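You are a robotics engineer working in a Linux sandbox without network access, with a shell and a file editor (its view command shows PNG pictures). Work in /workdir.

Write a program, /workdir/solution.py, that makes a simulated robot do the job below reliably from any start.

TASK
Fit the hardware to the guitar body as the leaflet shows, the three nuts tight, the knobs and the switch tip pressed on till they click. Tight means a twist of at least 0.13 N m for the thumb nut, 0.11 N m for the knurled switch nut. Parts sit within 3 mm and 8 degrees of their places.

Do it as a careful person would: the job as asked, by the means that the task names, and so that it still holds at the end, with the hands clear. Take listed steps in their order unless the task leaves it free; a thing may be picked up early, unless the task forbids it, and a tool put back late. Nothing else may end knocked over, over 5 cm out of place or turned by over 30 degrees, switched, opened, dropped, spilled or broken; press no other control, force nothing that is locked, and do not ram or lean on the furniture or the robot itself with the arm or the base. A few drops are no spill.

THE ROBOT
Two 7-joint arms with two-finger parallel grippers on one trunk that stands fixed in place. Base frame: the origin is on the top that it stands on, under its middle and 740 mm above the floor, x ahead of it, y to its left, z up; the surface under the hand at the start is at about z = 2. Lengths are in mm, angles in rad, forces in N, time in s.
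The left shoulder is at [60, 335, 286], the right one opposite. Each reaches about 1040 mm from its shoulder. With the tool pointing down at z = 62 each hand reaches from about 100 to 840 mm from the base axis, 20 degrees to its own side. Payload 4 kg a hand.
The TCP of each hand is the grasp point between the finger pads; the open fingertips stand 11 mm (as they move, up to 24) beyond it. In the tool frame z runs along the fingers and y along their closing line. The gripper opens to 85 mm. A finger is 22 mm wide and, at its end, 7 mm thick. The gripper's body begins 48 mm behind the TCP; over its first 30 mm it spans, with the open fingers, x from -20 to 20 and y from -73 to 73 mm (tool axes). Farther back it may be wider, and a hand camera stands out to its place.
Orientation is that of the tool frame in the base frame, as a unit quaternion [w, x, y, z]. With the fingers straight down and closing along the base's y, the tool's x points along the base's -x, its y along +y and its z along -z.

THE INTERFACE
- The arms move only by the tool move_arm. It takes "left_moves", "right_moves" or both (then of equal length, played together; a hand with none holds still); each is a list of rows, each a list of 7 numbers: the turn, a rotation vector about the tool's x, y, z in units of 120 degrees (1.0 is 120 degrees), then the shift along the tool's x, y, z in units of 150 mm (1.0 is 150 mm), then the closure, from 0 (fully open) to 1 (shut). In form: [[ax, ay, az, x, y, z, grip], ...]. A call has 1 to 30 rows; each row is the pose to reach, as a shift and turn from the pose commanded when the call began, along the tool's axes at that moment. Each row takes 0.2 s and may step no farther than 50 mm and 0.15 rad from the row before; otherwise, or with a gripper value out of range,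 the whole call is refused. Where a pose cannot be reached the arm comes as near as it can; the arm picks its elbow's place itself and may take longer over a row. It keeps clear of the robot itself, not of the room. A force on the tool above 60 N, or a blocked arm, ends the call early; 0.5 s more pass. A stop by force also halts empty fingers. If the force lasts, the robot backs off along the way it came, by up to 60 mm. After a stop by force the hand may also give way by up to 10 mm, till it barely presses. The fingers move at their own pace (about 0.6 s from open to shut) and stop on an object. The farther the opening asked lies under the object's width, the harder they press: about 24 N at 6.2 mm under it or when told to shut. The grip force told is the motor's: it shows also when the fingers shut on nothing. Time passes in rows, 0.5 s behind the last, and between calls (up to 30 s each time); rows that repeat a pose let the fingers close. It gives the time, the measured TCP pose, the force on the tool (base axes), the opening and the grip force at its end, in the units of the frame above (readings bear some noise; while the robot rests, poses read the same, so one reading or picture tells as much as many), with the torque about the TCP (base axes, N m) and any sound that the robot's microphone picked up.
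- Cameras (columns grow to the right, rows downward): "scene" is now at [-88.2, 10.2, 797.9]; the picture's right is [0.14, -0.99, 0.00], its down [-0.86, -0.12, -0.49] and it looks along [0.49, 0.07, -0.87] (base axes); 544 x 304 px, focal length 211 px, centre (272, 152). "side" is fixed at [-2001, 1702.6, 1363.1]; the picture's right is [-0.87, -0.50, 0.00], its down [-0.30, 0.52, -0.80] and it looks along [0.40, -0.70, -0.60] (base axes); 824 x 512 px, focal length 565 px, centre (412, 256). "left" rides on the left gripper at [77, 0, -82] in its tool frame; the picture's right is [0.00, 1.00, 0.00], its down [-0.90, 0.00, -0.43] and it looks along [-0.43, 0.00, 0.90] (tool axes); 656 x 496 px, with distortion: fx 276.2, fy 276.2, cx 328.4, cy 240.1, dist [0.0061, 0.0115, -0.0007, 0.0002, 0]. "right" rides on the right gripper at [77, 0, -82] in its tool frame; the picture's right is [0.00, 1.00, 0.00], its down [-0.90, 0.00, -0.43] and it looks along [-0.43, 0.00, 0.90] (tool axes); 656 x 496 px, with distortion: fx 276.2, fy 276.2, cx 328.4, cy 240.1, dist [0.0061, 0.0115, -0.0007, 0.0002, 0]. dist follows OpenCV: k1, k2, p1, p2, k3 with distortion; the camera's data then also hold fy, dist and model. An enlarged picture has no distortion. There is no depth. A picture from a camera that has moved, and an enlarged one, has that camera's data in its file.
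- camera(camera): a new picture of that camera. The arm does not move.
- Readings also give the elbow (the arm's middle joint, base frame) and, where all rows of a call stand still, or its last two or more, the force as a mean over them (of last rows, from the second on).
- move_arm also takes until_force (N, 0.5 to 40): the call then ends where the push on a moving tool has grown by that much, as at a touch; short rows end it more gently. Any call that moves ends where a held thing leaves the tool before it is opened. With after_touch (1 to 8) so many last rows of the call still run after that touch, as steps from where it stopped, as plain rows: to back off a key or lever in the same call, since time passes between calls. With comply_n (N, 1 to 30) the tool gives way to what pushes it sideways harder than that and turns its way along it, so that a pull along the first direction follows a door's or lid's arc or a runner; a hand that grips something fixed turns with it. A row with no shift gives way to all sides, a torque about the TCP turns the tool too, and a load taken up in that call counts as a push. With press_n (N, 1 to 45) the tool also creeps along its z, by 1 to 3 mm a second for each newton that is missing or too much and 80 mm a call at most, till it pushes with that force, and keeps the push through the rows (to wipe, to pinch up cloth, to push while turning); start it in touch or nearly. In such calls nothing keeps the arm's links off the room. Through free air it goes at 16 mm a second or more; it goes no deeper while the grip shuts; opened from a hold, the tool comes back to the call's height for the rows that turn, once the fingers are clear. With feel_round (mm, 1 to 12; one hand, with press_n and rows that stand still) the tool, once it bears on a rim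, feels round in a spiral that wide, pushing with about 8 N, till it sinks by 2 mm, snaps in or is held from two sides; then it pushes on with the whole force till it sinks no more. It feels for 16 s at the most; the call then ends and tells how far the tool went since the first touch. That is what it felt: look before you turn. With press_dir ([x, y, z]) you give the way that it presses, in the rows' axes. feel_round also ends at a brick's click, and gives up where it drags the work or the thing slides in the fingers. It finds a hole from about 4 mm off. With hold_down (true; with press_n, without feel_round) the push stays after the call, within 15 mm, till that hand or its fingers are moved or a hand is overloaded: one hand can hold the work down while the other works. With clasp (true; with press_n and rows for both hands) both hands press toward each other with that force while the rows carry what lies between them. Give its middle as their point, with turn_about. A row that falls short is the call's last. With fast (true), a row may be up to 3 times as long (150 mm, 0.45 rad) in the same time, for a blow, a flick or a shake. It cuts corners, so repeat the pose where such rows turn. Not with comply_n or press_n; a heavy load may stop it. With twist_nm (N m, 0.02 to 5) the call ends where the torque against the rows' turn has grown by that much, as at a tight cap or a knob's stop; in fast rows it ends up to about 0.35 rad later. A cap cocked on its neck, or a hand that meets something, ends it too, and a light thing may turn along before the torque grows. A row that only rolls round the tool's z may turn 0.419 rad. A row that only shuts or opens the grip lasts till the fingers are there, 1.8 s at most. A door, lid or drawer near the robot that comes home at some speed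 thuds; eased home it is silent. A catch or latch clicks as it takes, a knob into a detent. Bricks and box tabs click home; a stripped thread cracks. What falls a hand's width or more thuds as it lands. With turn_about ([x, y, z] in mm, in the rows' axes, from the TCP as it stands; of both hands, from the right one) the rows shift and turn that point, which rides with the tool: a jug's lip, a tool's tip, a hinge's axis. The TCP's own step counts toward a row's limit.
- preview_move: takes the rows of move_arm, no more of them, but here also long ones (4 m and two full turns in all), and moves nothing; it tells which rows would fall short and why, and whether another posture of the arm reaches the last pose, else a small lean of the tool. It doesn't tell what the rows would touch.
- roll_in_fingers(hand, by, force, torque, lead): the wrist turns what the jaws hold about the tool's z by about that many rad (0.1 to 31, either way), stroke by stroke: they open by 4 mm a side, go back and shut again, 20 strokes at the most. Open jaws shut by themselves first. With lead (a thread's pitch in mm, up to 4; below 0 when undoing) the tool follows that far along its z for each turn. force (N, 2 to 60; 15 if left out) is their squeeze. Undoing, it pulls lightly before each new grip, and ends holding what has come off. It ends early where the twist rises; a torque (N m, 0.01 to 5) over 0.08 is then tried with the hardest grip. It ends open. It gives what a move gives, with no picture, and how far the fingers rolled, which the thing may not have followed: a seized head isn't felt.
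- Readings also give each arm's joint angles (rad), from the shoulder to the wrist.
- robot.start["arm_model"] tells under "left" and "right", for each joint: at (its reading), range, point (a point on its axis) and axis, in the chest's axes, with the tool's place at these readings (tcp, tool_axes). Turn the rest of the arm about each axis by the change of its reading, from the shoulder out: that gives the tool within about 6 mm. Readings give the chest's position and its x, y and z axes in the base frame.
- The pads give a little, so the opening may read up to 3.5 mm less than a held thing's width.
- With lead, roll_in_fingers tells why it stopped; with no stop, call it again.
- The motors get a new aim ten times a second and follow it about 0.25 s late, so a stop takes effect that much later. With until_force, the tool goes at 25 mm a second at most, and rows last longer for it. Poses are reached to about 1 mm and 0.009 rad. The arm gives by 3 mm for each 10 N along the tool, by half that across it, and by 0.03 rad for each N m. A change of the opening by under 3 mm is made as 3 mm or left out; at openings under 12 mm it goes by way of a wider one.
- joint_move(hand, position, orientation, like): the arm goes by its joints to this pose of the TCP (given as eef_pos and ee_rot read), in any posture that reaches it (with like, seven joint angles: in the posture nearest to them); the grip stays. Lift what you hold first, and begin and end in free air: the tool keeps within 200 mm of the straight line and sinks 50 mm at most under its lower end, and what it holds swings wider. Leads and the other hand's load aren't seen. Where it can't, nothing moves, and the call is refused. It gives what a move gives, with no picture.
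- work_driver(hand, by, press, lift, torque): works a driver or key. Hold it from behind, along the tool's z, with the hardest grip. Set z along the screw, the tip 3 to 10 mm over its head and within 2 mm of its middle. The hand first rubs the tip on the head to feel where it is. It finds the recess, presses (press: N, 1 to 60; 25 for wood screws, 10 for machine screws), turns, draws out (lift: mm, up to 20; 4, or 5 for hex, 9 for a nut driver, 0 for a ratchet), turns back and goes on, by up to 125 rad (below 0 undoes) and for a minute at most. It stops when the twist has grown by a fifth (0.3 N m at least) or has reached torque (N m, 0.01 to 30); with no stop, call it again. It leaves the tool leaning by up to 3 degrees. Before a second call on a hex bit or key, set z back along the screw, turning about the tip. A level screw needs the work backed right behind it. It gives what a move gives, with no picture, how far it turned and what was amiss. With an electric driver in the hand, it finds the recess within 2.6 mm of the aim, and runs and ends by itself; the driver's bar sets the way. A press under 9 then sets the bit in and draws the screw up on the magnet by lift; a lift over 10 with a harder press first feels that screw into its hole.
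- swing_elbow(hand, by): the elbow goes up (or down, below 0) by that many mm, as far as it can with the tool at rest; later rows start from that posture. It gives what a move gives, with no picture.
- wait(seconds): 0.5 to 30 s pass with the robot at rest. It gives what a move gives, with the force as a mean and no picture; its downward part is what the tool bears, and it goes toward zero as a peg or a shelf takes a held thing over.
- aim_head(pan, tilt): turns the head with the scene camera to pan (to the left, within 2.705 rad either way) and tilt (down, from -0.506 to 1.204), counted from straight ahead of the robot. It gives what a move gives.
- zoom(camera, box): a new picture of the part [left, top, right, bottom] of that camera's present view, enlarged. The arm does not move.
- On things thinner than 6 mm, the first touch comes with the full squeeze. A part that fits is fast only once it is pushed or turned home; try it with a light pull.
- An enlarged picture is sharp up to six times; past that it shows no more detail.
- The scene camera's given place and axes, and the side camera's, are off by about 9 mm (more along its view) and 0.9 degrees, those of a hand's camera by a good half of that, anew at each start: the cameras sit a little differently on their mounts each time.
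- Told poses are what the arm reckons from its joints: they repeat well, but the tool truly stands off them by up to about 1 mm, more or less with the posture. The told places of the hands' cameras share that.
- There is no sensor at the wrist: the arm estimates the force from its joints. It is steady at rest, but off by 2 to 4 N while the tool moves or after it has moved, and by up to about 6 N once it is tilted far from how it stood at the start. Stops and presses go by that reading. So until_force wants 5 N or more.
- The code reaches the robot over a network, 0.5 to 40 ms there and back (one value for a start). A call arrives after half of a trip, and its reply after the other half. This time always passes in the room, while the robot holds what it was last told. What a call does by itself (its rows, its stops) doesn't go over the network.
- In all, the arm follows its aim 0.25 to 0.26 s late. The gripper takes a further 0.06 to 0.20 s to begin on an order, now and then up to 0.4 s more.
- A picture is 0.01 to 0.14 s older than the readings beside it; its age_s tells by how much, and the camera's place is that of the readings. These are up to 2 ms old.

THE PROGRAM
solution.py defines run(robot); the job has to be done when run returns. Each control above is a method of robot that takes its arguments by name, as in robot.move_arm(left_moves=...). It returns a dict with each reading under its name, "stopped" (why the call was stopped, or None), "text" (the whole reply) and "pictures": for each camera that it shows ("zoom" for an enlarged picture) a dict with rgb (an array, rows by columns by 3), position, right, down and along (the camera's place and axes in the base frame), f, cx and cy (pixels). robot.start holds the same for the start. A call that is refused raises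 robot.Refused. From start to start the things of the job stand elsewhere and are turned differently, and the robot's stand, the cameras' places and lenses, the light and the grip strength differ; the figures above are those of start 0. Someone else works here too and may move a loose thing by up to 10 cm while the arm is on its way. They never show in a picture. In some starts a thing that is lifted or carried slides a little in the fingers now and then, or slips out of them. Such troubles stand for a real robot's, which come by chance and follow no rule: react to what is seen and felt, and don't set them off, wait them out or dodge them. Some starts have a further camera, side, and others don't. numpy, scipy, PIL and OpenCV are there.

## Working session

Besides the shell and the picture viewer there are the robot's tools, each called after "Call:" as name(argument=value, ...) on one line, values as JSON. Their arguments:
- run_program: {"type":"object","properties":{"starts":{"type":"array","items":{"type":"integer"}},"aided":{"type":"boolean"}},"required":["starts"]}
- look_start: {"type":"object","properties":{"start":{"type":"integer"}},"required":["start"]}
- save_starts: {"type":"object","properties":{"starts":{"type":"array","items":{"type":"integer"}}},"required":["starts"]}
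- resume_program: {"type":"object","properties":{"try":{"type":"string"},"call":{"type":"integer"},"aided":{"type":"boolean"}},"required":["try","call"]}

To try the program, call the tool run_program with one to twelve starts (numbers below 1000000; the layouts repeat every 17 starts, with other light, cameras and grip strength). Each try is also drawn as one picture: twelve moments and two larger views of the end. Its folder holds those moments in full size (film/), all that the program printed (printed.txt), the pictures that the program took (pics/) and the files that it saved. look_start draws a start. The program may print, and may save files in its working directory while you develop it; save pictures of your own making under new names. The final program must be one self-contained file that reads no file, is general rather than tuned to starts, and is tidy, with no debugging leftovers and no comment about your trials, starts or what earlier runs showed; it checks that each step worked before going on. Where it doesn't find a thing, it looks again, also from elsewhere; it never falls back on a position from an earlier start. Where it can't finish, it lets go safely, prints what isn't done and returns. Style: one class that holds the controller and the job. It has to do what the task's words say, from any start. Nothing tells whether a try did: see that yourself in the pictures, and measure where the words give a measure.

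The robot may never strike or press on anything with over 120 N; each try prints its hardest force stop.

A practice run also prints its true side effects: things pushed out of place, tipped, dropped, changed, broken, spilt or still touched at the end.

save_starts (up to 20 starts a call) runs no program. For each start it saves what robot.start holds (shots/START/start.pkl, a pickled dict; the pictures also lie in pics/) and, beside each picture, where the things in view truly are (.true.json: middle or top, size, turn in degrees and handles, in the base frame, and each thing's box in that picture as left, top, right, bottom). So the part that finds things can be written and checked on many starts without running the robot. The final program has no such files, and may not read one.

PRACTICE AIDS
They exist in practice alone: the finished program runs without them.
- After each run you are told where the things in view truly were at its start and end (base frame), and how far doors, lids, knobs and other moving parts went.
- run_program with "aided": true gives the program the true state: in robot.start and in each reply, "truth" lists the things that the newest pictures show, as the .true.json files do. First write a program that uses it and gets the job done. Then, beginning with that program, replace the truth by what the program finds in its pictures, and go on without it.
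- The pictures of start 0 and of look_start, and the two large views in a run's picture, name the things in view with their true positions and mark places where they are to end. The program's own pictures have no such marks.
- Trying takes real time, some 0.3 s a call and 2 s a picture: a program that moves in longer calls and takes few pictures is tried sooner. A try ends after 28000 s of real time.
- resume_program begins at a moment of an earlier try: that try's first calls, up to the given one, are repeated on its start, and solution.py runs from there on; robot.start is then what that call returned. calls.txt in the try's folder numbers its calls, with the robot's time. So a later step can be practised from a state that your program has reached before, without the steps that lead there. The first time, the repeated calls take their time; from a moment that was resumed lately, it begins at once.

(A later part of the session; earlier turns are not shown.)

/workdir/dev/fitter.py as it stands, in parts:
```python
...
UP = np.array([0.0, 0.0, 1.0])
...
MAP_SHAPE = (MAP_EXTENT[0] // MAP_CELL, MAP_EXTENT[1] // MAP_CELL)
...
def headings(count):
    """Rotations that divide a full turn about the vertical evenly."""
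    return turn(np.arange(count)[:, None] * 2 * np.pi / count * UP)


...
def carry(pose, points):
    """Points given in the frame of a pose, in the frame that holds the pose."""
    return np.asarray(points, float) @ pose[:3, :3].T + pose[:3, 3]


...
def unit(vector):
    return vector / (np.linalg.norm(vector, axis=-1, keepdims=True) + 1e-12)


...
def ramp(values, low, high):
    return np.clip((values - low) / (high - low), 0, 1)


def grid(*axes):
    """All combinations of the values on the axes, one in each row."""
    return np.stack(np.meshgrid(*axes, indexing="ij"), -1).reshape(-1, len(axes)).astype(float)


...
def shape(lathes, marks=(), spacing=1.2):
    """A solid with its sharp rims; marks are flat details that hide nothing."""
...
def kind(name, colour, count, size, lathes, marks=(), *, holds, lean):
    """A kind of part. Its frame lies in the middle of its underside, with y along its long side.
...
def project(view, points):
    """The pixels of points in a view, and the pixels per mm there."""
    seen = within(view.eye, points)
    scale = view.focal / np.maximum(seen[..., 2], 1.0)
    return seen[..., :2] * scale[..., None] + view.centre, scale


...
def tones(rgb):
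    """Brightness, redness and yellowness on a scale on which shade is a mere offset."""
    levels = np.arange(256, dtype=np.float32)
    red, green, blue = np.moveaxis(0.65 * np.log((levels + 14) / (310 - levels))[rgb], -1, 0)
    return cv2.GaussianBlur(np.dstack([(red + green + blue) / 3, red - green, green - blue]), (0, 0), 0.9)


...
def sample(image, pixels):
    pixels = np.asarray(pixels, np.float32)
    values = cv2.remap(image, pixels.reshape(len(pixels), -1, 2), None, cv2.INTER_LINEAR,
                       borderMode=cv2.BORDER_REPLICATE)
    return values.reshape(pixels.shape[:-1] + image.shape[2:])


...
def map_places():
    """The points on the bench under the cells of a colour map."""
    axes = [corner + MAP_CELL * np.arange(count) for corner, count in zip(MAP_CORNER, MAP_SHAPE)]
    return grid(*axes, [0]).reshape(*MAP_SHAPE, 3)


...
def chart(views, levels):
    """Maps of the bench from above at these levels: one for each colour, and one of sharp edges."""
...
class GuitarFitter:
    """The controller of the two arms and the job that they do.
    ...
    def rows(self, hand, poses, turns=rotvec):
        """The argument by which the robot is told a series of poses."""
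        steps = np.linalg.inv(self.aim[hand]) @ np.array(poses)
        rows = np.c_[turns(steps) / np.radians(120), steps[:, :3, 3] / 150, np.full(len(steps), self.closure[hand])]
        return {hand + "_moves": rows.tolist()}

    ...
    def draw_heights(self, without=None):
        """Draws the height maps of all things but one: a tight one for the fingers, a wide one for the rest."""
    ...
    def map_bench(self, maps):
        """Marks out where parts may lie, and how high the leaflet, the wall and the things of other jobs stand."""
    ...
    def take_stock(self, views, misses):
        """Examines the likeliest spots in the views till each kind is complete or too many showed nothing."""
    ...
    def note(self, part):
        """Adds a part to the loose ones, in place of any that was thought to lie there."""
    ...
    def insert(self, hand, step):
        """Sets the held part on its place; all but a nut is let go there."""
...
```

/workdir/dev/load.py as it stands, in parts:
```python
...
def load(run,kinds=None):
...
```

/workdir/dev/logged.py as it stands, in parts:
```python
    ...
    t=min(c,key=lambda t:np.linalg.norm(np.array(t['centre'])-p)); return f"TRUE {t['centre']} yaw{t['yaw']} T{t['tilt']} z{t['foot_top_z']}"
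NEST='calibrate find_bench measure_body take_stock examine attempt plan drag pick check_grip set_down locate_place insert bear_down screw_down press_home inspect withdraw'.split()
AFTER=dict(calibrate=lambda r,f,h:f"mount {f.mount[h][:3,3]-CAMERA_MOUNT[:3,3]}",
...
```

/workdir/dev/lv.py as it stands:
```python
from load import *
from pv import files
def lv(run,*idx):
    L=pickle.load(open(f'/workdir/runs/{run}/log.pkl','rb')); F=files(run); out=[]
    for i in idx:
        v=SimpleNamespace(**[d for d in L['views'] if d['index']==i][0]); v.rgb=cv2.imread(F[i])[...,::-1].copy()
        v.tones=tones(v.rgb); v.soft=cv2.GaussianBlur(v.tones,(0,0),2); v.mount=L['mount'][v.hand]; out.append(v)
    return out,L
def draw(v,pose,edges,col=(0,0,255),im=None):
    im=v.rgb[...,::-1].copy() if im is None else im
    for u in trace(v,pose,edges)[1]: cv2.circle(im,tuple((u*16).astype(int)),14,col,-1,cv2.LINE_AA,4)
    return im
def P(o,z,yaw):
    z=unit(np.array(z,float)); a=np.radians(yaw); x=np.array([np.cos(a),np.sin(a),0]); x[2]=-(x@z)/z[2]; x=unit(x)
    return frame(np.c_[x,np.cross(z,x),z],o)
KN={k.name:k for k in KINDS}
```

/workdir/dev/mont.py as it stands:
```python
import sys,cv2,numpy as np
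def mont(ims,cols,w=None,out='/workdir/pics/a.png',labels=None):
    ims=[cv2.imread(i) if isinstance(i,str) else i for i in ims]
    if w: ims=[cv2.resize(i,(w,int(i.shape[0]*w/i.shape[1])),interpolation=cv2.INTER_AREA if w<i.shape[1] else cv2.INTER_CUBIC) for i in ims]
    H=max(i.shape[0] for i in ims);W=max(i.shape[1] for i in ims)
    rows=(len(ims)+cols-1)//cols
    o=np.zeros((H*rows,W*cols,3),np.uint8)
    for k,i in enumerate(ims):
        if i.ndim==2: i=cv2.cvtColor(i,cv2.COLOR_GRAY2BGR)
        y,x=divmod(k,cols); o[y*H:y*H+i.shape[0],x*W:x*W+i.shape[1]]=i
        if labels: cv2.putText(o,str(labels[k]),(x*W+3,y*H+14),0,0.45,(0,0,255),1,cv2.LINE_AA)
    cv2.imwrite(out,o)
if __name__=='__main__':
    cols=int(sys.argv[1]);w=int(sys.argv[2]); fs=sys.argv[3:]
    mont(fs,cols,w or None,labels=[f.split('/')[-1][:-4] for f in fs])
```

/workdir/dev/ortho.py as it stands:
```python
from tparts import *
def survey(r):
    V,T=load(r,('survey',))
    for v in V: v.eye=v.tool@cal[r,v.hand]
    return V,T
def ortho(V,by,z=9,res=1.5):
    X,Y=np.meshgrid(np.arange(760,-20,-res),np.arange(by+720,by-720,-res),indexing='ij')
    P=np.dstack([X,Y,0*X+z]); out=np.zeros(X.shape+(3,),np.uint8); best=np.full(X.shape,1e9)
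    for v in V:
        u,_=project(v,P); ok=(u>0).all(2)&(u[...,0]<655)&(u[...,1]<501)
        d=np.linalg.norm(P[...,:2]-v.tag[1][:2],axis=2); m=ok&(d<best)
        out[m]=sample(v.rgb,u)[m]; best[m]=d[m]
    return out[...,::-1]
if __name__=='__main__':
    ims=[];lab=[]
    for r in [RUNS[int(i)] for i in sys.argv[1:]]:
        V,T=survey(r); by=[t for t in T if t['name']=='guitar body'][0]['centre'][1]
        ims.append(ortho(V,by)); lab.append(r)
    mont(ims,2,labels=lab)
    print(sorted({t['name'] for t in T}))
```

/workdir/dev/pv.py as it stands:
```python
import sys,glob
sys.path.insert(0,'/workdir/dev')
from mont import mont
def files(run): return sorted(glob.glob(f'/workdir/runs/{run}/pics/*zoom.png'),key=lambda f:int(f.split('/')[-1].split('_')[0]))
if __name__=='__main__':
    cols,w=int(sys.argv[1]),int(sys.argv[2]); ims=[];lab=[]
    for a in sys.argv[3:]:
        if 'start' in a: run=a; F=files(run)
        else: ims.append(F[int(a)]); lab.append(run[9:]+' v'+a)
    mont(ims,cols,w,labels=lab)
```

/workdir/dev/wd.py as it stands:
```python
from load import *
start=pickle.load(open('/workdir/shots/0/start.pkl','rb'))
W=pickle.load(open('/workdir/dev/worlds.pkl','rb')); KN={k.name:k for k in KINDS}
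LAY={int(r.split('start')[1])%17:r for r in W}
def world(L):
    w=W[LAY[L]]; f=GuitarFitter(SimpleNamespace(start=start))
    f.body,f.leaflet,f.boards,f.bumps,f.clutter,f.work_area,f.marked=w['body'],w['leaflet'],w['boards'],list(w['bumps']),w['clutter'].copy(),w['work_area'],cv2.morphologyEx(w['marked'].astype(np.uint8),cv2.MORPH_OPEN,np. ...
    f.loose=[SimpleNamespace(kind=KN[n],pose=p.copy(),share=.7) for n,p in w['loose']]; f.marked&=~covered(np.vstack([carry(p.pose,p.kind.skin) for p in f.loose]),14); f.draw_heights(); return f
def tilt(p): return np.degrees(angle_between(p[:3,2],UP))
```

```bash
cd /workdir/dev; grep -nE "^ *(pic v|examine |examined|find_pose)" ../runs/015_start343/log.txt | cut -c1-190 | sed -n 14,75p; python3 pv.py 4 480 015_start343 14 15 16 17 18 19 20 21 22 23 24 25
```

```text
34: pic v13 left at [331. -71. 404.] tilt19 aimerr [-0.13  0.82  0.24] q[ 0.9  0.5 -0.4  1.   0.5  1.8 -2. ]
35: pic v14 left at [435. 203. 375.] tilt19 aimerr [ 0.71 -0.28 -0.81] q[-0.1  0.2 -0.8  1.5  0.5  1.5  1. ]
37: pic v15 right at [323. 151. 347.] tilt9 aimerr [-0.23 -0.12  1.18] q[ 1.   0.5 -0.1  1.1 -0.   1.4 -2.8]
38: pic v16 right at [116. 218. 301.] tilt24 aimerr [-0.1  -0.36 -0.26] q[ 1.2  0.6 -0.9  1.4  0.9  1.4  0.7]
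40: pic v17 left at [585. 396. 371.] tilt8 aimerr [-0.28 -0.44 -0.35] q[-0.1  0.7  0.1  0.7 -0.1  1.9 -1.9]
41: pic v18 left at [560. 497. 429.] tilt31 aimerr [ 0.36  0.37 -0.05] q[ 0.1  0.3  0.3  1.2  0.4  1.4 -2.4]
42: pic v19 left at [382. 606. 274.] tilt31 aimerr [-0.36 -0.85 -0.4 ] q[-0.4  0.7  0.5  1.1 -0.1  1.9 -2.6]
46:  pic v20 left at [401. 271. 143.] tilt8 aimerr [ 1.37 -0.05  1.04] q[-0.5  0.7 -1.1  1.9  0.7  1.2  1.5]
47:  pic v21 left at [429. 175. 137.] tilt0 aimerr [-0.26 -0.05  0.31] q[-0.3  0.7 -1.1  1.9  0.8  1.   1.3]
48:  pic v22 left at [414. 115. 141.] tilt0 aimerr [-0.76 -0.07  0.21] q[-0.2  0.8 -1.2  1.8  0.8  1.1  1.5]
49:  pic v23 left at [452.  15. 141.] tilt0 aimerr [ 0.46  0.12 -0.1 ] q[ 0.1  0.9 -1.1  1.5  0.8  1.2  1.5]
53:  examine [[ 152. -102.    0.] humbucker] #109 t251.0 cpu122
56:   pic v24 left at [200. -27. 111.] tilt0 aimerr [-0.69  0.05  0.26] q[ 0.9  0.5 -0.4  2.   0.2  0.7  1.4]
57:   pic v25 left at [ 238. -128.  110.] tilt0 aimerr [-0.03 -0.19 -0.45] q[ 1.   0.7 -0.3  1.6  0.3  0.9  1.4]
58:   find_pose [[v24 v25] humbucker [ 152.   -102.     14.75] [0 17.5] 14] = {kind=humbucker pose=<[ 149.63 -102.38    0.09] z[ 0. -0.  1.] yaw136.96> merit=306.192 share=0.9}
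60:    examined TRUE [149.0, -103.0, 13.0] yaw-43.0 T0 z[0.0, 26.0] est [ 149.65 -102.39   13.09] humbucker 0.90 z[ 0. -0.  1.]
61:  examine [[ 234. -302.    0.] humbucker] #118 t278.7 cpu127
62:   pic v26 left at [ 283. -227.  110.] tilt0 aimerr [-0.08  0.38  0.12] q[ 1.   0.9 -0.3  1.2  0.3  1.1  1.4]
63:   pic v27 left at [ 277. -307.  102.] tilt8 aimerr [-0.21  0.22  0.47] q[ 1.2  1.  -0.1  1.   0.1  1.   0.8]
64:   find_pose [[v26 v27] humbucker [ 234.   -302.     14.75] [0 17.5] 14] = {kind=humbucker pose=<[ 230.37 -292.48   11.85] z[-0.01 -0.29  0.96] yaw10.02> merit=211.79 share=0.793}
66:    examined TRUE [230.0, -297.0, 24.0] yaw-170.0 T17 z[0.0, 48.0] est [ 230.21 -296.22   24.3 ] humbucker 0.79 z[-0.01 -0.29  0.96]
67:  examine [[ 532. -288.    0.] pickup ring] #124 t309.9 cpu130
68:   pic v28 left at [ 572. -194.   95.] tilt26 aimerr [ 0.03  0.21 -1.33] q[ 0.7  0.9 -0.1  1.2  0.1  0.6  0.9]
69:   pic v29 left at [ 471. -287.   90.] tilt17 aimerr [ 0.35 -0.41  0.59] q[ 1.   1.   0.1  0.9 -0.1  0.9  0.1]
70:   find_pose [[v28 v29] pickup ring [ 532.   -288.     14.75] [0 17.5] 14] = {kind=pickup ring pose=<[ 530.42 -284.85    9.09] z[ 0.26 -0.32  0.91] yaw-51.03> merit=326.872 share=0.782}
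72:    examined TRUE [531.0, -287.0, 13.0] yaw129.0 T24 z[0.0, 27.0] est [ 531.47 -286.14   12.73] pickup ring 0.78 z[ 0.26 -0.32  0.91]
73:  examine [[380. 414.   0.] pickup ring] #130 t326.5 cpu132
74:   pic v30 left at [337. 502.  94.] tilt17 aimerr [ 0.21 -0.24  0.33] q[-0.6  0.5  0.2  2.1 -0.5  0.8  2.3]
75:   pic v31 left at [330. 426. 115.] tilt9 aimerr [ 0.54  0.39 -0.13] q[-0.   0.4  0.4  2.2 -0.2  0.8  1.6]
76:   find_pose [[v30 v31] pickup ring [380.   414.    14.75] [0 17.5] 14] = {kind=pickup ring pose=<[384.39 399.25  16.7 ] z[-0.22 -0.01  0.98] yaw175.22> merit=-48.105 share=0.225}
77:   find_pose [[v30 v31] tailpiece [380.   414.    14.75] [0 17.5] 14] = {kind=tailpiece pose=<[392.79 412.08  42.96] z[-0.02  0.15 -0.99] yaw179.06> merit=-26.51 share=0.226}
78:   find_pose [[v30 v31] bridge [380.   414.    14.75] [0 17.5] 14] = {kind=bridge pose=<[387.79 402.35  14.  ] z[ 0.01  0.15 -0.99] yaw-96.11> merit=-39.289 share=0.162}
79:    examined nothing for pickup ring at [380. 414.   0.]
80:  examine [[380. 414.   0.] pickup ring] #137 t347.5 cpu139
81:   pic v32 left at [350. 507.  96.] tilt19 aimerr [-0.91  0.32  0.7 ] q[-0.5  0.6  0.3  1.9 -0.4  1.   2.1]
82:   pic v33 left at [330. 425. 114.] tilt8 aimerr [ 0.19  0.05 -0.47] q[-0.   0.4  0.4  2.2 -0.2  0.8  1.6]
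83:   find_pose [[v32 v33] pickup ring [380.   414.    14.75] [0 17.5] 14] = {kind=pickup ring pose=<[384.41 403.41  15.39] z[-0.15  0.31  0.94] yaw175.81> merit=-40.311 share=0.237}
84:   find_pose [[v32 v33] tailpiece [380.   414.    14.75] [0 17.5] 14] = {kind=tailpiece pose=<[384.19 425.12  42.61] z[ 0.99  0.13 -0.07] yaw112.13> merit=-33.658 share=0.179}
85:   find_pose [[v32 v33] bridge [380.   414.    14.75] [0 17.5] 14] = {kind=bridge pose=<[379.32 404.44  37.14] z[ 0.31  0.15 -0.94] yaw92.42> merit=-49.582 share=0.14}
86:    examined nothing for pickup ring at [380. 414.   0.]
87:  examine [[380. 414.   0.] pickup ring] #143 t370.6 cpu143
88:   pic v34 left at [350. 506.  94.] tilt19 aimerr [-0.52 -0.05 -0.77] q[-0.5  0.6  0.3  1.9 -0.4  1.   2.1]
89:   pic v35 left at [330. 425. 115.] tilt9 aimerr [ 0.49 -0.03  0.78] q[-0.   0.4  0.4  2.2 -0.2  0.8  1.6]
90:   find_pose [[v34 v35] pickup ring [380.   414.    14.75] [0 17.5] 14] = {kind=pickup ring pose=<[383.98 404.66  15.99] z[-0.14  0.3   0.94] yaw175.75> merit=-50.063 share=0.221}
91:   find_pose [[v34 v35] tailpiece [380.   414.    14.75] [0 17.5] 14] = {kind=tailpiece pose=<[393.46 413.96  40.74] z[-0.04 -0.16 -0.99] yaw-2.97> merit=-28.773 share=0.208}
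92:   find_pose [[v34 v35] bridge [380.   414.    14.75] [0 17.5] 14] = {kind=bridge pose=<[386.58 400.21  13.82] z[ 0.07  0.29 -0.95] yaw-93.38> merit=-42.637 share=0.165}
93:    examined nothing for pickup ring at [380. 414.   0.]
94:  examine [[380. 414.   0.] pickup ring] #149 t385.6 cpu147
95:   pic v36 left at [350. 506.  95.] tilt19 aimerr [-0.7  -0.45 -0.14] q[-0.5  0.6  0.3  1.9 -0.4  1.   2.1]
96:   pic v37 left at [330. 425. 114.] tilt8 aimerr [ 0.54  0.09 -0.22] q[-0.   0.4  0.4  2.2 -0.2  0.8  1.6]
97:   find_pose [[v36 v37] pickup ring [380.   414.    14.75] [0 17.5] 14] = {kind=pickup ring pose=<[384.26 403.29  14.92] z[-0.16  0.32  0.93] yaw175.94> merit=-36.391 share=0.245}
98:   find_pose [[v36 v37] tailpiece [380.   414.    14.75] [0 17.5] 14] = {kind=tailpiece pose=<[383.95 424.67  42.97] z[ 0.99  0.13 -0.07] yaw112.78> merit=-35.602 share=0.172}
99:   find_pose [[v36 v37] bridge [380.   414.    14.75] [0 17.5] 14] = {kind=bridge pose=<[386.35 400.06  14.02] z[ 0.09  0.17 -0.98] yaw-93.67> merit=-42.676 share=0.146}
100:    examined nothing for pickup ring at [380. 414.   0.]
101:  examine [[380. 414.   0.] pickup ring] #155 t405.1 cpu151
102:   pic v38 left at [350. 506.  96.] tilt19 aimerr [-1.1   0.11  0.62] q[-0.5  0.6  0.3  1.9 -0.4  1.   2.1]
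103:   pic v39 left at [331. 426. 115.] tilt8 aimerr [ 1.2   0.31 -0.13] q[-0.   0.4  0.4  2.2 -0.2  0.8  1.6]
104:   find_pose [[v38 v39] pickup ring [380.   414.    14.75] [0 17.5] 14] = {kind=pickup ring pose=<[386.49 404.5   16.74] z[0.14 0.27 0.95] yaw-9.17> merit=-28.164 share=0.254}
105:   find_pose [[v38 v39] tailpiece [380.   414.    14.75] [0 17.5] 14] = {kind=tailpiece pose=<[384.17 425.47  43.15] z[ 0.99  0.12 -0.06] yaw111.24> merit=-33.919 share=0.179}
106:   find_pose [[v38 v39] bridge [380.   414.    14.75] [0 17.5] 14] = {kind=bridge pose=<[386.7 400.2  14.2] z[ 0.06  0.26 -0.96] yaw-93.82> merit=-40.12 share=0.164}
107:    examined nothing for pickup ring at [380. 414.   0.]
108:  examine [[380. 414.   0.] pickup ring] #161 t426.0 cpu155
```

View /workdir/pics/a.png

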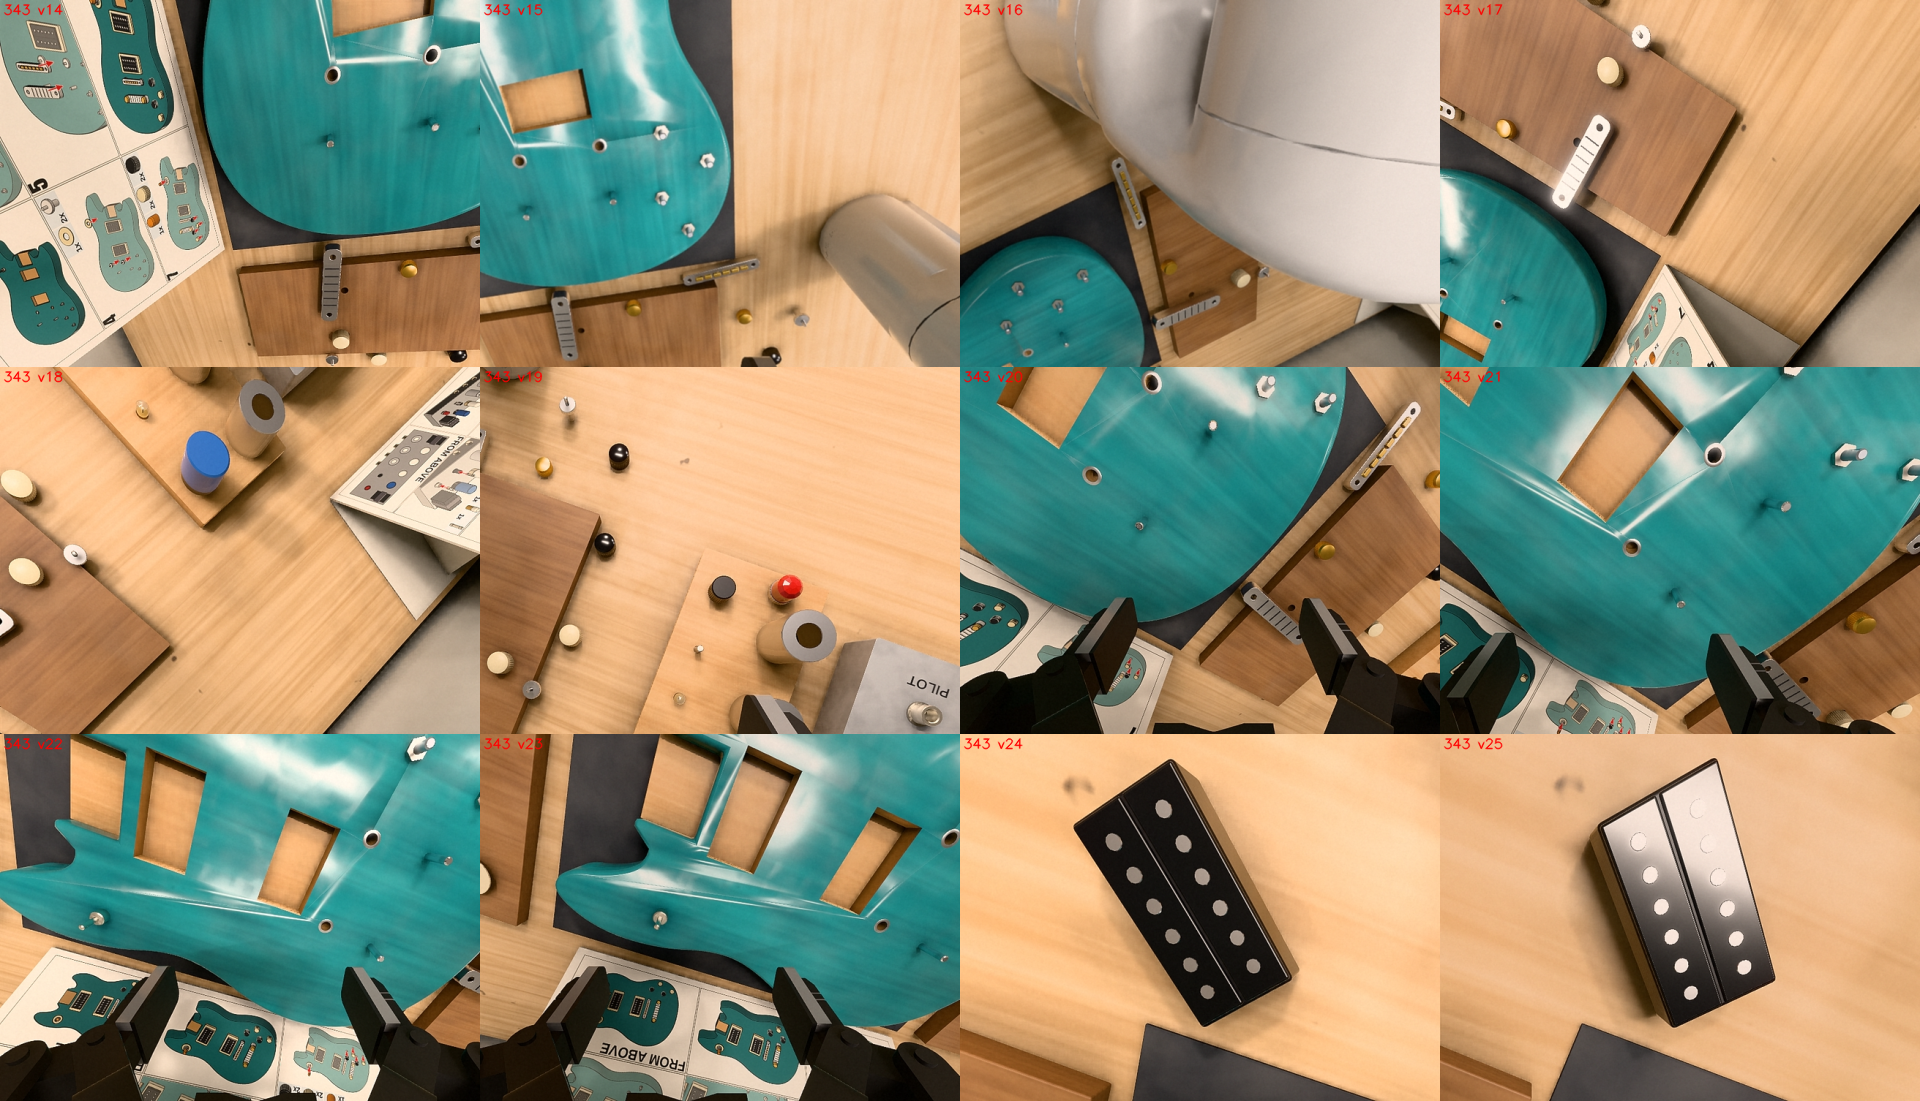

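```bash
cd /workdir/dev; cat load.py; cat > tmap.py <<'E'
from lv import *
import sys
run=sys.argv[1]
log=open(f'/workdir/runs/{run}/log.txt').read()
import re
a=log.index('find_bench'); b=log.index('measure_body')
idx=[int(x) for x in re.findall(r'pic v(\d+)',log[a:b])]
print(idx)
views,L=lv(run,*idx)
maps=chart(views,16.0)
im=np.dstack([maps['dark'],maps['gold'],maps['pale']])
rgb=np.zeros(MAP_SHAPE+(3,),np.float32); tot=np.full(MAP_SHAPE,1e-3,np.float32); pl=map_places()+16*UP
for v in views:
    px,_=project(v,pl); size=np.array(v.rgb.shape[1::-1]); w=ramp(np.minimum(px,size-px).min(-1),2,30)*(-unit(pl-v.eye[:3,3])[...,2])**6
    rgb+=w[...,None]*sample(v.rgb,px); tot+=w
rgb/=tot[...,None]
out=np.vstack([rgb[150:500,330:1130][::-1,::-1,::-1],255*im[150:500,330:1130][::-1,::-1]])
cv2.imwrite('/workdir/pics/a.png',cv2.resize(out,None,fx=2,fy=2))
E
export OMP_NUM_THREADS=1 OPENBLAS_NUM_THREADS=1; python3 tmap.py 015_start343
```

```text
import sys,glob,pickle,cv2,numpy as np,importlib,time
sys.path.insert(0,'/workdir/dev')
from mont import mont
import fitter
from fitter import *
np.set_printoptions(precision=2, suppress=True, linewidth=200)
def load(run,kinds=None):
    log,truth=pickle.load(open(f'/workdir/runs/{run}/log.pkl','rb'))
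    fs=sorted(glob.glob(f'/workdir/runs/{run}/pics/*zoom.png'),key=lambda f:int(f.split('/')[-1].split('_')[0]))
    out=[]
    for tag,i,d in log:
        if kinds and tag[0] not in kinds: continue
        v=SimpleNamespace(**d); v.tag=tag; v.rgb=cv2.imread(fs[i])[...,::-1].copy(); v.eye=v.tool@CAMERA_MOUNT; out.append(v)
    return out,truth
[8, 9, 10, 11, 12, 13, 14, 15, 16, 17, 18, 19][ WARN:0@6.076] global loadsave.cpp:1063 imwrite_ Unsupported depth image for selected encoder is fallbacked to CV_8U.
```

View /workdir/pics/a.png

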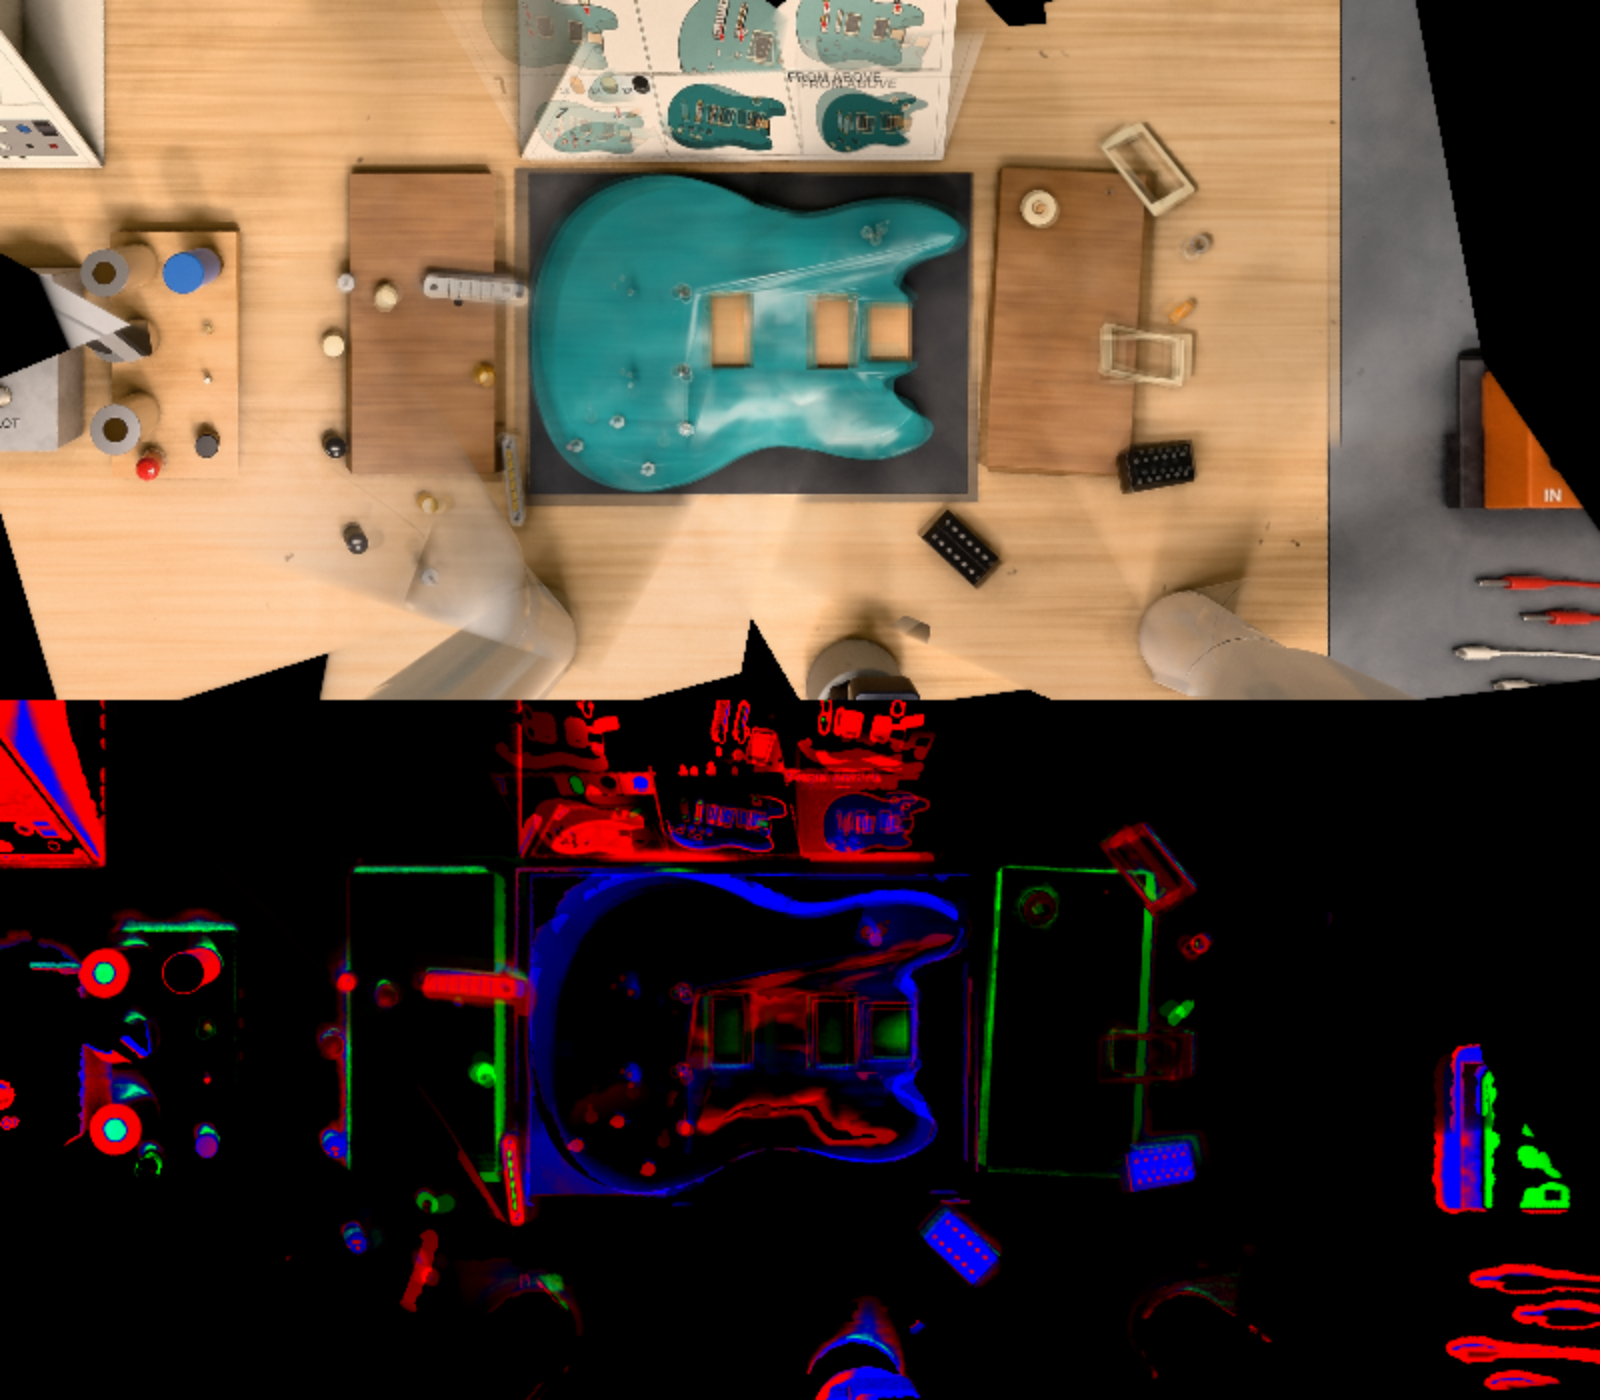

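```bash
cd /workdir/dev; ls ../shots | wc -l; ls ../shots | tr '\n' ' '; ls ../shots/0 ../shots/0/pics; head -c 900 ../shots/0/pics/000_left.true.json; echo; ls ../runs | tr '\n' ' '; cat col.py | head -40
```

```text
17
0 1 10 11 12 13 14 15 16 2 3 4 5 6 7 8 9 ../shots/0:
pics
start.pkl

../shots/0/pics:
000_left.json
000_left.png
000_left.true.json
000_right.json
000_right.png
000_right.true.json
000_scene.json
000_scene.png
000_scene.true.json
000_side.json
000_side.png
000_side.true.json
{"time_s": 0.0, "things": [{"name": "guitar body", "centre": [365.0, 7.0, 37.0], "size": [414.0, 304.0, 70.0], "yaw": -90.0, "tilt": 0, "foot_top_z": [2.0, 72.0], "box": [28, -28, 362, 225]}, {"name": "humbucker", "centre": [565.0, -281.0, 13.0], "size": [38.0, 70.0, 26.0], "yaw": 40.0, "tilt": 0, "foot_top_z": [0.0, 26.0], "box": [33, 222, 89, 265]}, {"name": "pickup ring", "centre": [361.0, -260.0, 22.0], "size": [47.0, 90.0, 8.0], "yaw": -179.0, "tilt": 0, "foot_top_z": [18.0, 26.0], "box": [-18, 87, 53, 129]}, {"name": "humbucker", "centre": [208.0, -295.0, 26.0], "size": [38.0, 70.0, 26.0], "yaw": 55.0, "tilt": 20, "foot_top_z": [0.0, 52.0]}, {"name": "pickup ring", "centre": [446.0, -422.0, 15.0], "size": [47.0, 90.0, 8.0], "yaw": 22.0, "tilt": 12, "foot_top_z": [0.0, 29.0]}, {"name": "bridge post", "centre": [362.0, 259.0, 20.0], "size": [18.0, 18.0, 32.0], "yaw": -51.0, "tilt": 1
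002_start0 003_start0 004_start0 005_start0 006_start0 006_start17 006_start34 007_start0 007_start7 007_start9 008_start0 009_start0 009_start14 010_start108 010_start126 010_start144 010_start162 010_start18 010_start180 010_start198 010_start216 010_start36 010_start54 010_start72 010_start90 011_start0 011_start7 012_start0 012_start7 013_start0 014_start1 014_start10 014_start2 014_start3 014_start4 014_start5 014_start6 014_start8 015_start340 015_start341 015_start342 015_start343 015_start344 015_start345 015_start346 015_start347 015_start351 015_start352 015_start354 015_start356 from ortho import *
R=pickle.load(open('res.pkl','rb'))
import collections; CC=float(sys.argv[1])
S=collections.defaultdict(list)
def ch(rgb):
    g=0.6*np.log((np.asarray(rgb,float)+12)/(CC-np.asarray(rgb,float))); return np.stack([g.mean(-1),g[...,0]-g[...,1],g[...,1]-g[...,2]],-1)
for r in RUNS:
    V,T=survey(r); by=[t for t in T if t['name']=='guitar body'][0]['centre'][1]
    kb=[t for t in T if 'board' in t['name']]
    for v in V:
        def add(n,P):
            u,_=project(v,np.array(P,float)); ok=(u>3).all(1)&(u[:,0]<652)&(u[:,1]<498)
            if ok.mean()>.5: S[n].append(ch(np.median(sample(v.rgb,u[ok]),0)))
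        add('wood',grid(np.arange(140,180,5),by+np.arange(-470,-440,5),[0])); add('wood',grid(np.arange(560,600,5),by+np.arange(400,440,5),[0])); add('wood',grid(np.arange(130,170,5),by+np.arange(440,480,5),[0]))
        for b in kb: add('board',grid(np.arange(-100,100,10),np.arange(-40,40,10),[9])+b['centre'])
        if r not in('009_start14',): add('mat',grid(np.arange(500,520,3),by+np.arange(-130,-100,3),[1])); add('mat',grid(np.arange(215,235,3),by+np.arange(-200,-180,3),[1]))
        for x in R:
            if x[0]==r:
                k=KN[x[1]['name']]; P=carry(x[2],k.skin)
                if k is POST: P=P[np.abs(k.skin[:,2]-21)<3]; P=P[np.hypot(*(P-P.mean(0))[:,:2].T)<7]
                else: P=P[P[:,2]>P[:,2].max()-(3 if x[1]['tilt']<5 else 8)]
                add(k.name,P)
for n,L in S.items():
    L=np.array(L); print(f'{n[:14]:15s}{len(L):4d}',*[np.percentile(L[:,i],[0,5,50,95,100]) for i in range(3)])
im=np.full((900,1500,3),255,np.uint8)
C={'wood':(0,200,255),'board':(0,80,160),'mat':(200,0,0),'black':(0,0,0),'cream':(0,200,0),'steel':(150,150,150),'brass':(200,200,0),'amber':(0,0,255)}
for n,L in S.items():
    c=C[KN[n].colour if n in KN else n]
    for l in L:
        cv2.circle(im,(int(200+l[1]*600),int(750-l[2]*400)),3,c,-1); cv2.circle(im,(int(800+(l[0]+2)*150),int(750-l[2]*400)),3,c,-1)
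cv2.imwrite('/workdir/pics/a.png',im)
```

```bash
cd /workdir/dev; cat > sv.py <<'E'
from lv import *
import re,os
def runs(): return [os.path.basename(r) for r in sorted(glob.glob('/workdir/runs/01[1-9]_start*')+glob.glob('/workdir/runs/0[2-9]*_start*')) if os.path.exists(r+'/log.pkl')]
def survey(run):
    log=open(f'/workdir/runs/{run}/log.txt').read()
    a=log.index('find_bench'); b=log.index('measure_body')
    return lv(run,*[int(x) for x in re.findall(r'pic v(\d+)',log[a:b])])
def truth(run):
    s=int(run.split('start')[1])%17; import json; out={}
    for c in ('scene','left','right','side'):
        p=f'/workdir/shots/{s}/pics/000_{c}.true.json'
        if os.path.exists(p):
            for t in json.load(open(p))['things']: out[(t['name'],tuple(t['centre']))]=t
    return list(out.values())
E
cat > tcol.py <<'E'
from sv import *
for run in runs():
    try: V,L=survey(run)
    except Exception as e: continue
    T=truth(run); rows={}
    for v in V:
        light,red,yellow=np.moveaxis(v.tones,-1,0)
        wooden=(red>0.08)&(yellow>0.12)&(yellow<2.2*red)&(light>-0.8)
        if wooden.mean()<.03: continue
        wood=np.median(v.tones[wooden],0)
        rows.setdefault('wood',[]).append(wood)
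        for t in T:
            if t['name']=='cream tone knob' and t['tilt']<5: P=np.array(t['centre'])+grid([-3,0,3],[-3,0,3],[9]);n='knob'
            elif t['name']=='switch ring' and t['tilt']<5: P=np.array(t['centre'])+headings(8)[:,:,0]*12+UP;n='sring'
            elif t['name']=='tailpiece' and t['tilt']<5: P=np.array(t['centre'])+grid([-3,0,3],[-3,0,3],[7]);n='tail'
            else: continue
            u,_=project(v,P+[.5,.5,0])
            if ((u>5)&(u<np.array(v.rgb.shape[1::-1])-5)).all(): rows.setdefault(n,[]).append(np.median(sample(v.tones,u),0)-wood)
    print(run[:3],run[9:].ljust(4),' '.join(f"{k}{np.median(r,0)}r{np.min(np.array(r)[:,1]):.2f}..{np.max(np.array(r)[:,1]):.2f}" for k,r in rows.items()))
E
export OMP_NUM_THREADS=1 OPENBLAS_NUM_THREADS=1; python3 tcol.py
```

```text
012 0    wood[0.21 0.26 0.34]r0.18..0.32 sring[ 0.43 -0.2  -0.03]r-0.20..-0.15 knob[ 0.42 -0.2  -0.02]r-0.24..-0.18 tail[ 0.23 -0.3  -0.36]r-0.35..-0.27
012 7    wood[0.25 0.3  0.4 ]r0.25..0.34 sring[ 0.68 -0.29 -0.05]r-0.30..-0.29 knob[ 0.14 -0.23 -0.06]r-0.31..-0.20 tail[-0.12 -0.34 -0.35]r-0.37..-0.31
014 1    wood[0.19 0.32 0.4 ]r0.20..0.38 sring[ 0.41 -0.18 -0.05]r-0.21..-0.17 knob[ 0.74 -0.34 -0.04]r-0.38..-0.20
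014 10   wood[0.17 0.23 0.29]r0.14..0.32 sring[ 0.42 -0.16 -0.08]r-0.17..-0.16 knob[ 0.57 -0.21 -0.09]r-0.23..-0.17
014 2    wood[0.17 0.31 0.41]r0.27..0.41 sring[ 0.62 -0.1  -0.01]r-0.11..-0.09 knob[ 0.42 -0.23 -0.02]r-0.31..-0.10
014 3    wood[0.03 0.26 0.4 ]r0.21..0.31 sring[ 0.6  -0.22 -0.05]r-0.22..-0.22 tail[-0.16 -0.32 -0.36]r-0.33..-0.27 knob[ 0.39 -0.2  -0.01]r-0.25..-0.17
014 4    wood[0.13 0.21 0.33]r0.16..0.24 sring[ 0.76 -0.2  -0.03]r-0.25..-0.19 knob[ 0.51 -0.19 -0.07]r-0.23..-0.18 tail[-0.59 -0.29 -0.38]r-0.30..-0.27
014 5    wood[0.31 0.42 0.44]r0.37..0.54 sring[ 0.66 -0.21  0.04]r-0.40..-0.13 knob[ 0.47 -0.18  0.02]r-0.27..-0.11
014 6    wood[0.11 0.3  0.37]r0.24..0.39 sring[ 0.63 -0.18  0.01]r-0.18..-0.18 knob[ 0.6  -0.17 -0.02]r-0.34..-0.15
014 8    wood[0.18 0.33 0.37]r0.30..0.36 sring[ 0.57 -0.22 -0.03]r-0.24..-0.22 knob[ 0.47 -0.21 -0.06]r-0.34..-0.19
015 340  wood[0.19 0.28 0.38]r0.25..0.36 sring[ 0.67 -0.16  0.01]r-0.16..-0.15 knob[ 0.66 -0.31 -0.11]r-0.34..-0.27 tail[-0.26 -0.32 -0.39]r-0.33..-0.27
015 342  wood[-0.07  0.3   0.36]r0.24..0.35 sring[ 0.8  -0.12  0.02]r-0.12..-0.11 knob[ 0.47 -0.17 -0.03]r-0.20..-0.10
015 343  wood[0.12 0.41 0.39]r0.31..0.56 sring[ 0.4  -0.06 -0.02]r-0.11..-0.00 tail[-0.34 -0.27 -0.27]r-0.38..-0.22 knob[ 0.42 -0.18 -0.01]r-0.23..0.06
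015 345  wood[0.22 0.32 0.34]r0.25..0.39 sring[ 0.61 -0.23  0.02]r-0.34..-0.13 knob[ 0.48 -0.18 -0.03]r-0.21..-0.16
015 346  wood[0.04 0.18 0.31]r0.15..0.25 sring[ 0.76 -0.23 -0.02]r-0.24..-0.22 knob[ 0.52 -0.18 -0.05]r-0.20..-0.17
015 347  wood[0.2  0.25 0.36]r0.21..0.33 sring[ 0.67 -0.17 -0.02]r-0.18..-0.17 knob[ 0.18 -0.22 -0.05]r-0.24..-0.15 tail[ 0.07 -0.31 -0.4 ]r-0.34..-0.28
015 352  wood[0.25 0.33 0.39]r0.29..0.36 sring[ 0.55 -0.24  0.  ]r-0.25..-0.22 tail[ 0.33 -0.34 -0.32]r-0.35..-0.32
015 354  wood[0.13 0.25 0.28]r0.21..0.32 sring[ 0.66 -0.22 -0.04]r-0.25..-0.20 knob[ 0.44 -0.17 -0.04]r-0.17..-0.17
015 356  wood[0.17 0.34 0.37]r0.23..0.41 sring[ 0.54 -0.14 -0.  ]r-0.16..-0.11 knob[ 0.41 -0.19 -0.05]r-0.38..-0.18 tail[ 0.31 -0.37 -0.38]r-0.38..-0.36
```

```bash
cd /workdir/dev; cat > tstock.py <<'E'
from sv import *
from wd import world,LAY,start
import fitter
sel=sys.argv[1:]
for run in runs():
    if sel and not any(run.endswith('start'+s) for s in sel): continue
    try: V,L=survey(run)
    except Exception as e: continue
    l=int(run.split('start')[1])%17
    if l not in LAY: print(run,'no world'); continue
    w=world(l); true=w.loose
    f=GuitarFitter(SimpleNamespace(start=start)); f.body,f.leaflet,f.boards=L['body'],L['leaflet'],L['boards']
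    t0=time.process_time()
    f.map_bench(chart(V,16.0)); f.draw_heights(); log=[]
    def examine(point,kind,doubt=14):
        c=[p for p in true if np.abs(carry(p.pose,p.kind.middle)-point)[:2].max()<doubt+2 and (p.kind.colour,p.kind.round)==(kind.colour,kind.round) and not any(p is q for q in f.loose)]
        if not c: log.append(f"{kind.name[:6]}{point[:2].astype(int)}"); return None
        return f.note(c[0])
    f.examine=examine; f.take_stock(V,8)
    print(run,'L',l,'found',len(f.loose),'/',len(true),'cpu %.0f'%(time.process_time()-t0),'misses',len(log),' '.join(log)[:150],'LOST',[p.kind.name for p in true if not any(p is q for q in f.loose)],flush=True)
E
export OMP_NUM_THREADS=1 OPENBLAS_NUM_THREADS=1; python3 tstock.py > /tmp/old.txt; cat /tmp/old.txt; python3 -c "
import sys; sys.path.insert(0,'.')
from wd import *; print(LAY)"
```

```text
012_start0 L 0 found 15 / 15 cpu 16 misses 17 bridge[164 356] bridge[32 38] bridge[ 682 -208] bridge[42 12] bridge[278 342] bridge[388 250] bridge[152 402] bridge[556 310] thumb [ 452 -236] switch LOST []
012_start7 L 7 found 16 / 16 cpu 10 misses 8 cream [152 354] cream [ 534 -280] cream [166 122] cream [ 534 -344] cream [ 578 -208] cream [194 430] cream [526 370] cream [ 526 -140] LOST []
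014_start1 L 1 found 16 / 16 cpu 11 misses 15 bridge[32 32] bridge[424 506] bridge[174 336] bridge[394 560] bridge[558 450] bridge[ 32 406] bridge[ 44 396] switch[ 554 -106] switch[302 732] switch LOST []
014_start10 L 10 found 14 / 14 cpu 16 misses 27 humbuc[436 368] pickup[ 158 -384] pickup[ 158 -384] pickup[ 158 -384] pickup[ 158 -384] pickup[ 158 -384] pickup[ 158 -384] pickup[ 158 -384] pickup[  LOST []
014_start2 L 2 found 13 / 15 cpu 16 misses 32 humbuc[ 172 -200] humbuc[534 306] humbuc[546 266] humbuc[ 38 -16] humbuc[ 130 -204] humbuc[332 456] humbuc[572 268] humbuc[286 436] switch[208 394] sw LOST ['humbucker', 'switch ring']
014_start3 L 3 found 17 / 17 cpu 9 misses 0  LOST []
014_start4 L 4 found 17 / 17 cpu 9 misses 0  LOST []
014_start5 L 5 found 14 / 16 cpu 21 misses 28 humbuc[ 260 -370] humbuc[36 22] humbuc[436 302] humbuc[444 446] humbuc[ 32 -32] humbuc[ 680 -158] humbuc[444 406] humbuc[ 498 -226] pickup[ 482 -362]  LOST ['humbucker', 'cream tone knob']
014_start6 L 6 found 17 / 17 cpu 9 misses 1 cream [ 32 530] LOST []
014_start8 L 8 found 13 / 13 cpu 12 misses 36 humbuc[ 228 -200] humbuc[510 200] cream [ 392 -338] cream [ 222 -210] black [170 296] black [ 218 -208] black [50 -6] black [ 48 -22] black [ 44 -42]  LOST []
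015_start340 L 0 found 14 / 15 cpu 22 misses 25 humbuc[ 190 -294] humbuc[  60 -484] humbuc[296 484] humbuc[270 452] humbuc[402 248] humbuc[ 366 -226] humbuc[158 362] humbuc[40 10] bridge[164 356] br LOST ['humbucker']
015_start342 L 2 found 15 / 15 cpu 10 misses 16 cream [204 396] cream [272 278] cream [266 426] cream [370 -28] cream [ 202 -184] cream [ 204 -204] cream [ 254 -142] cream [ 532 -144] thumb [178 338 LOST []
015_start343 L 3 found 14 / 17 cpu 15 misses 24 pickup[380 414] pickup[380 414] pickup[380 414] pickup[380 414] pickup[380 414] pickup[380 414] pickup[380 414] pickup[380 414] switch[286 142] switch LOST ['pickup ring', 'switch ring', 'cream tone knob']
015_start345 L 5 found 16 / 16 cpu 14 misses 9 pickup[ 482 -360] pickup[ 482 -360] pickup[ 482 -360] pickup[ 482 -360] pickup[ 482 -360] pickup[ 482 -360] pickup[ 482 -360] pickup[ 482 -360] thumb  LOST []
015_start346 L 6 found 17 / 17 cpu 9 misses 0  LOST []
015_start347 L 7 found 16 / 16 cpu 10 misses 9 cream [152 356] cream [ 264 -388] cream [164 118] cream [528  12] cream [ 52 -38] cream [526  -6] cream [162 344] cream [ 280 -388] switch[392  32] LOST []
015_start352 L 12 found 16 / 16 cpu 9 misses 8 knurle[ 190 -408] knurle[232  82] knurle[ 658 -206] knurle[ 674 -206] knurle[ 690 -206] knurle[ 628 -208] knurle[ 68 400] knurle[688 474] LOST []
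015_start354 L 14 found 13 / 13 cpu 15 misses 32 humbuc[  552 -1010] humbuc[ 284 -352] humbuc[ 490 -838] humbuc[ 446 -146] humbuc[ 482 -354] humbuc[ 176 -890] humbuc[ 152 -838] humbuc[ 244 -354] knur LOST []
015_start356 no world
{0: '009_start0', 14: '009_start14', 6: '010_start108', 7: '010_start126', 8: '010_start144', 9: '010_start162', 1: '010_start18', 10: '010_start180', 11: '010_start198', 12: '010_start216', 2: '010_start36', 3: '010_start54', 4: '010_start72', 5: '010_start90'}
```

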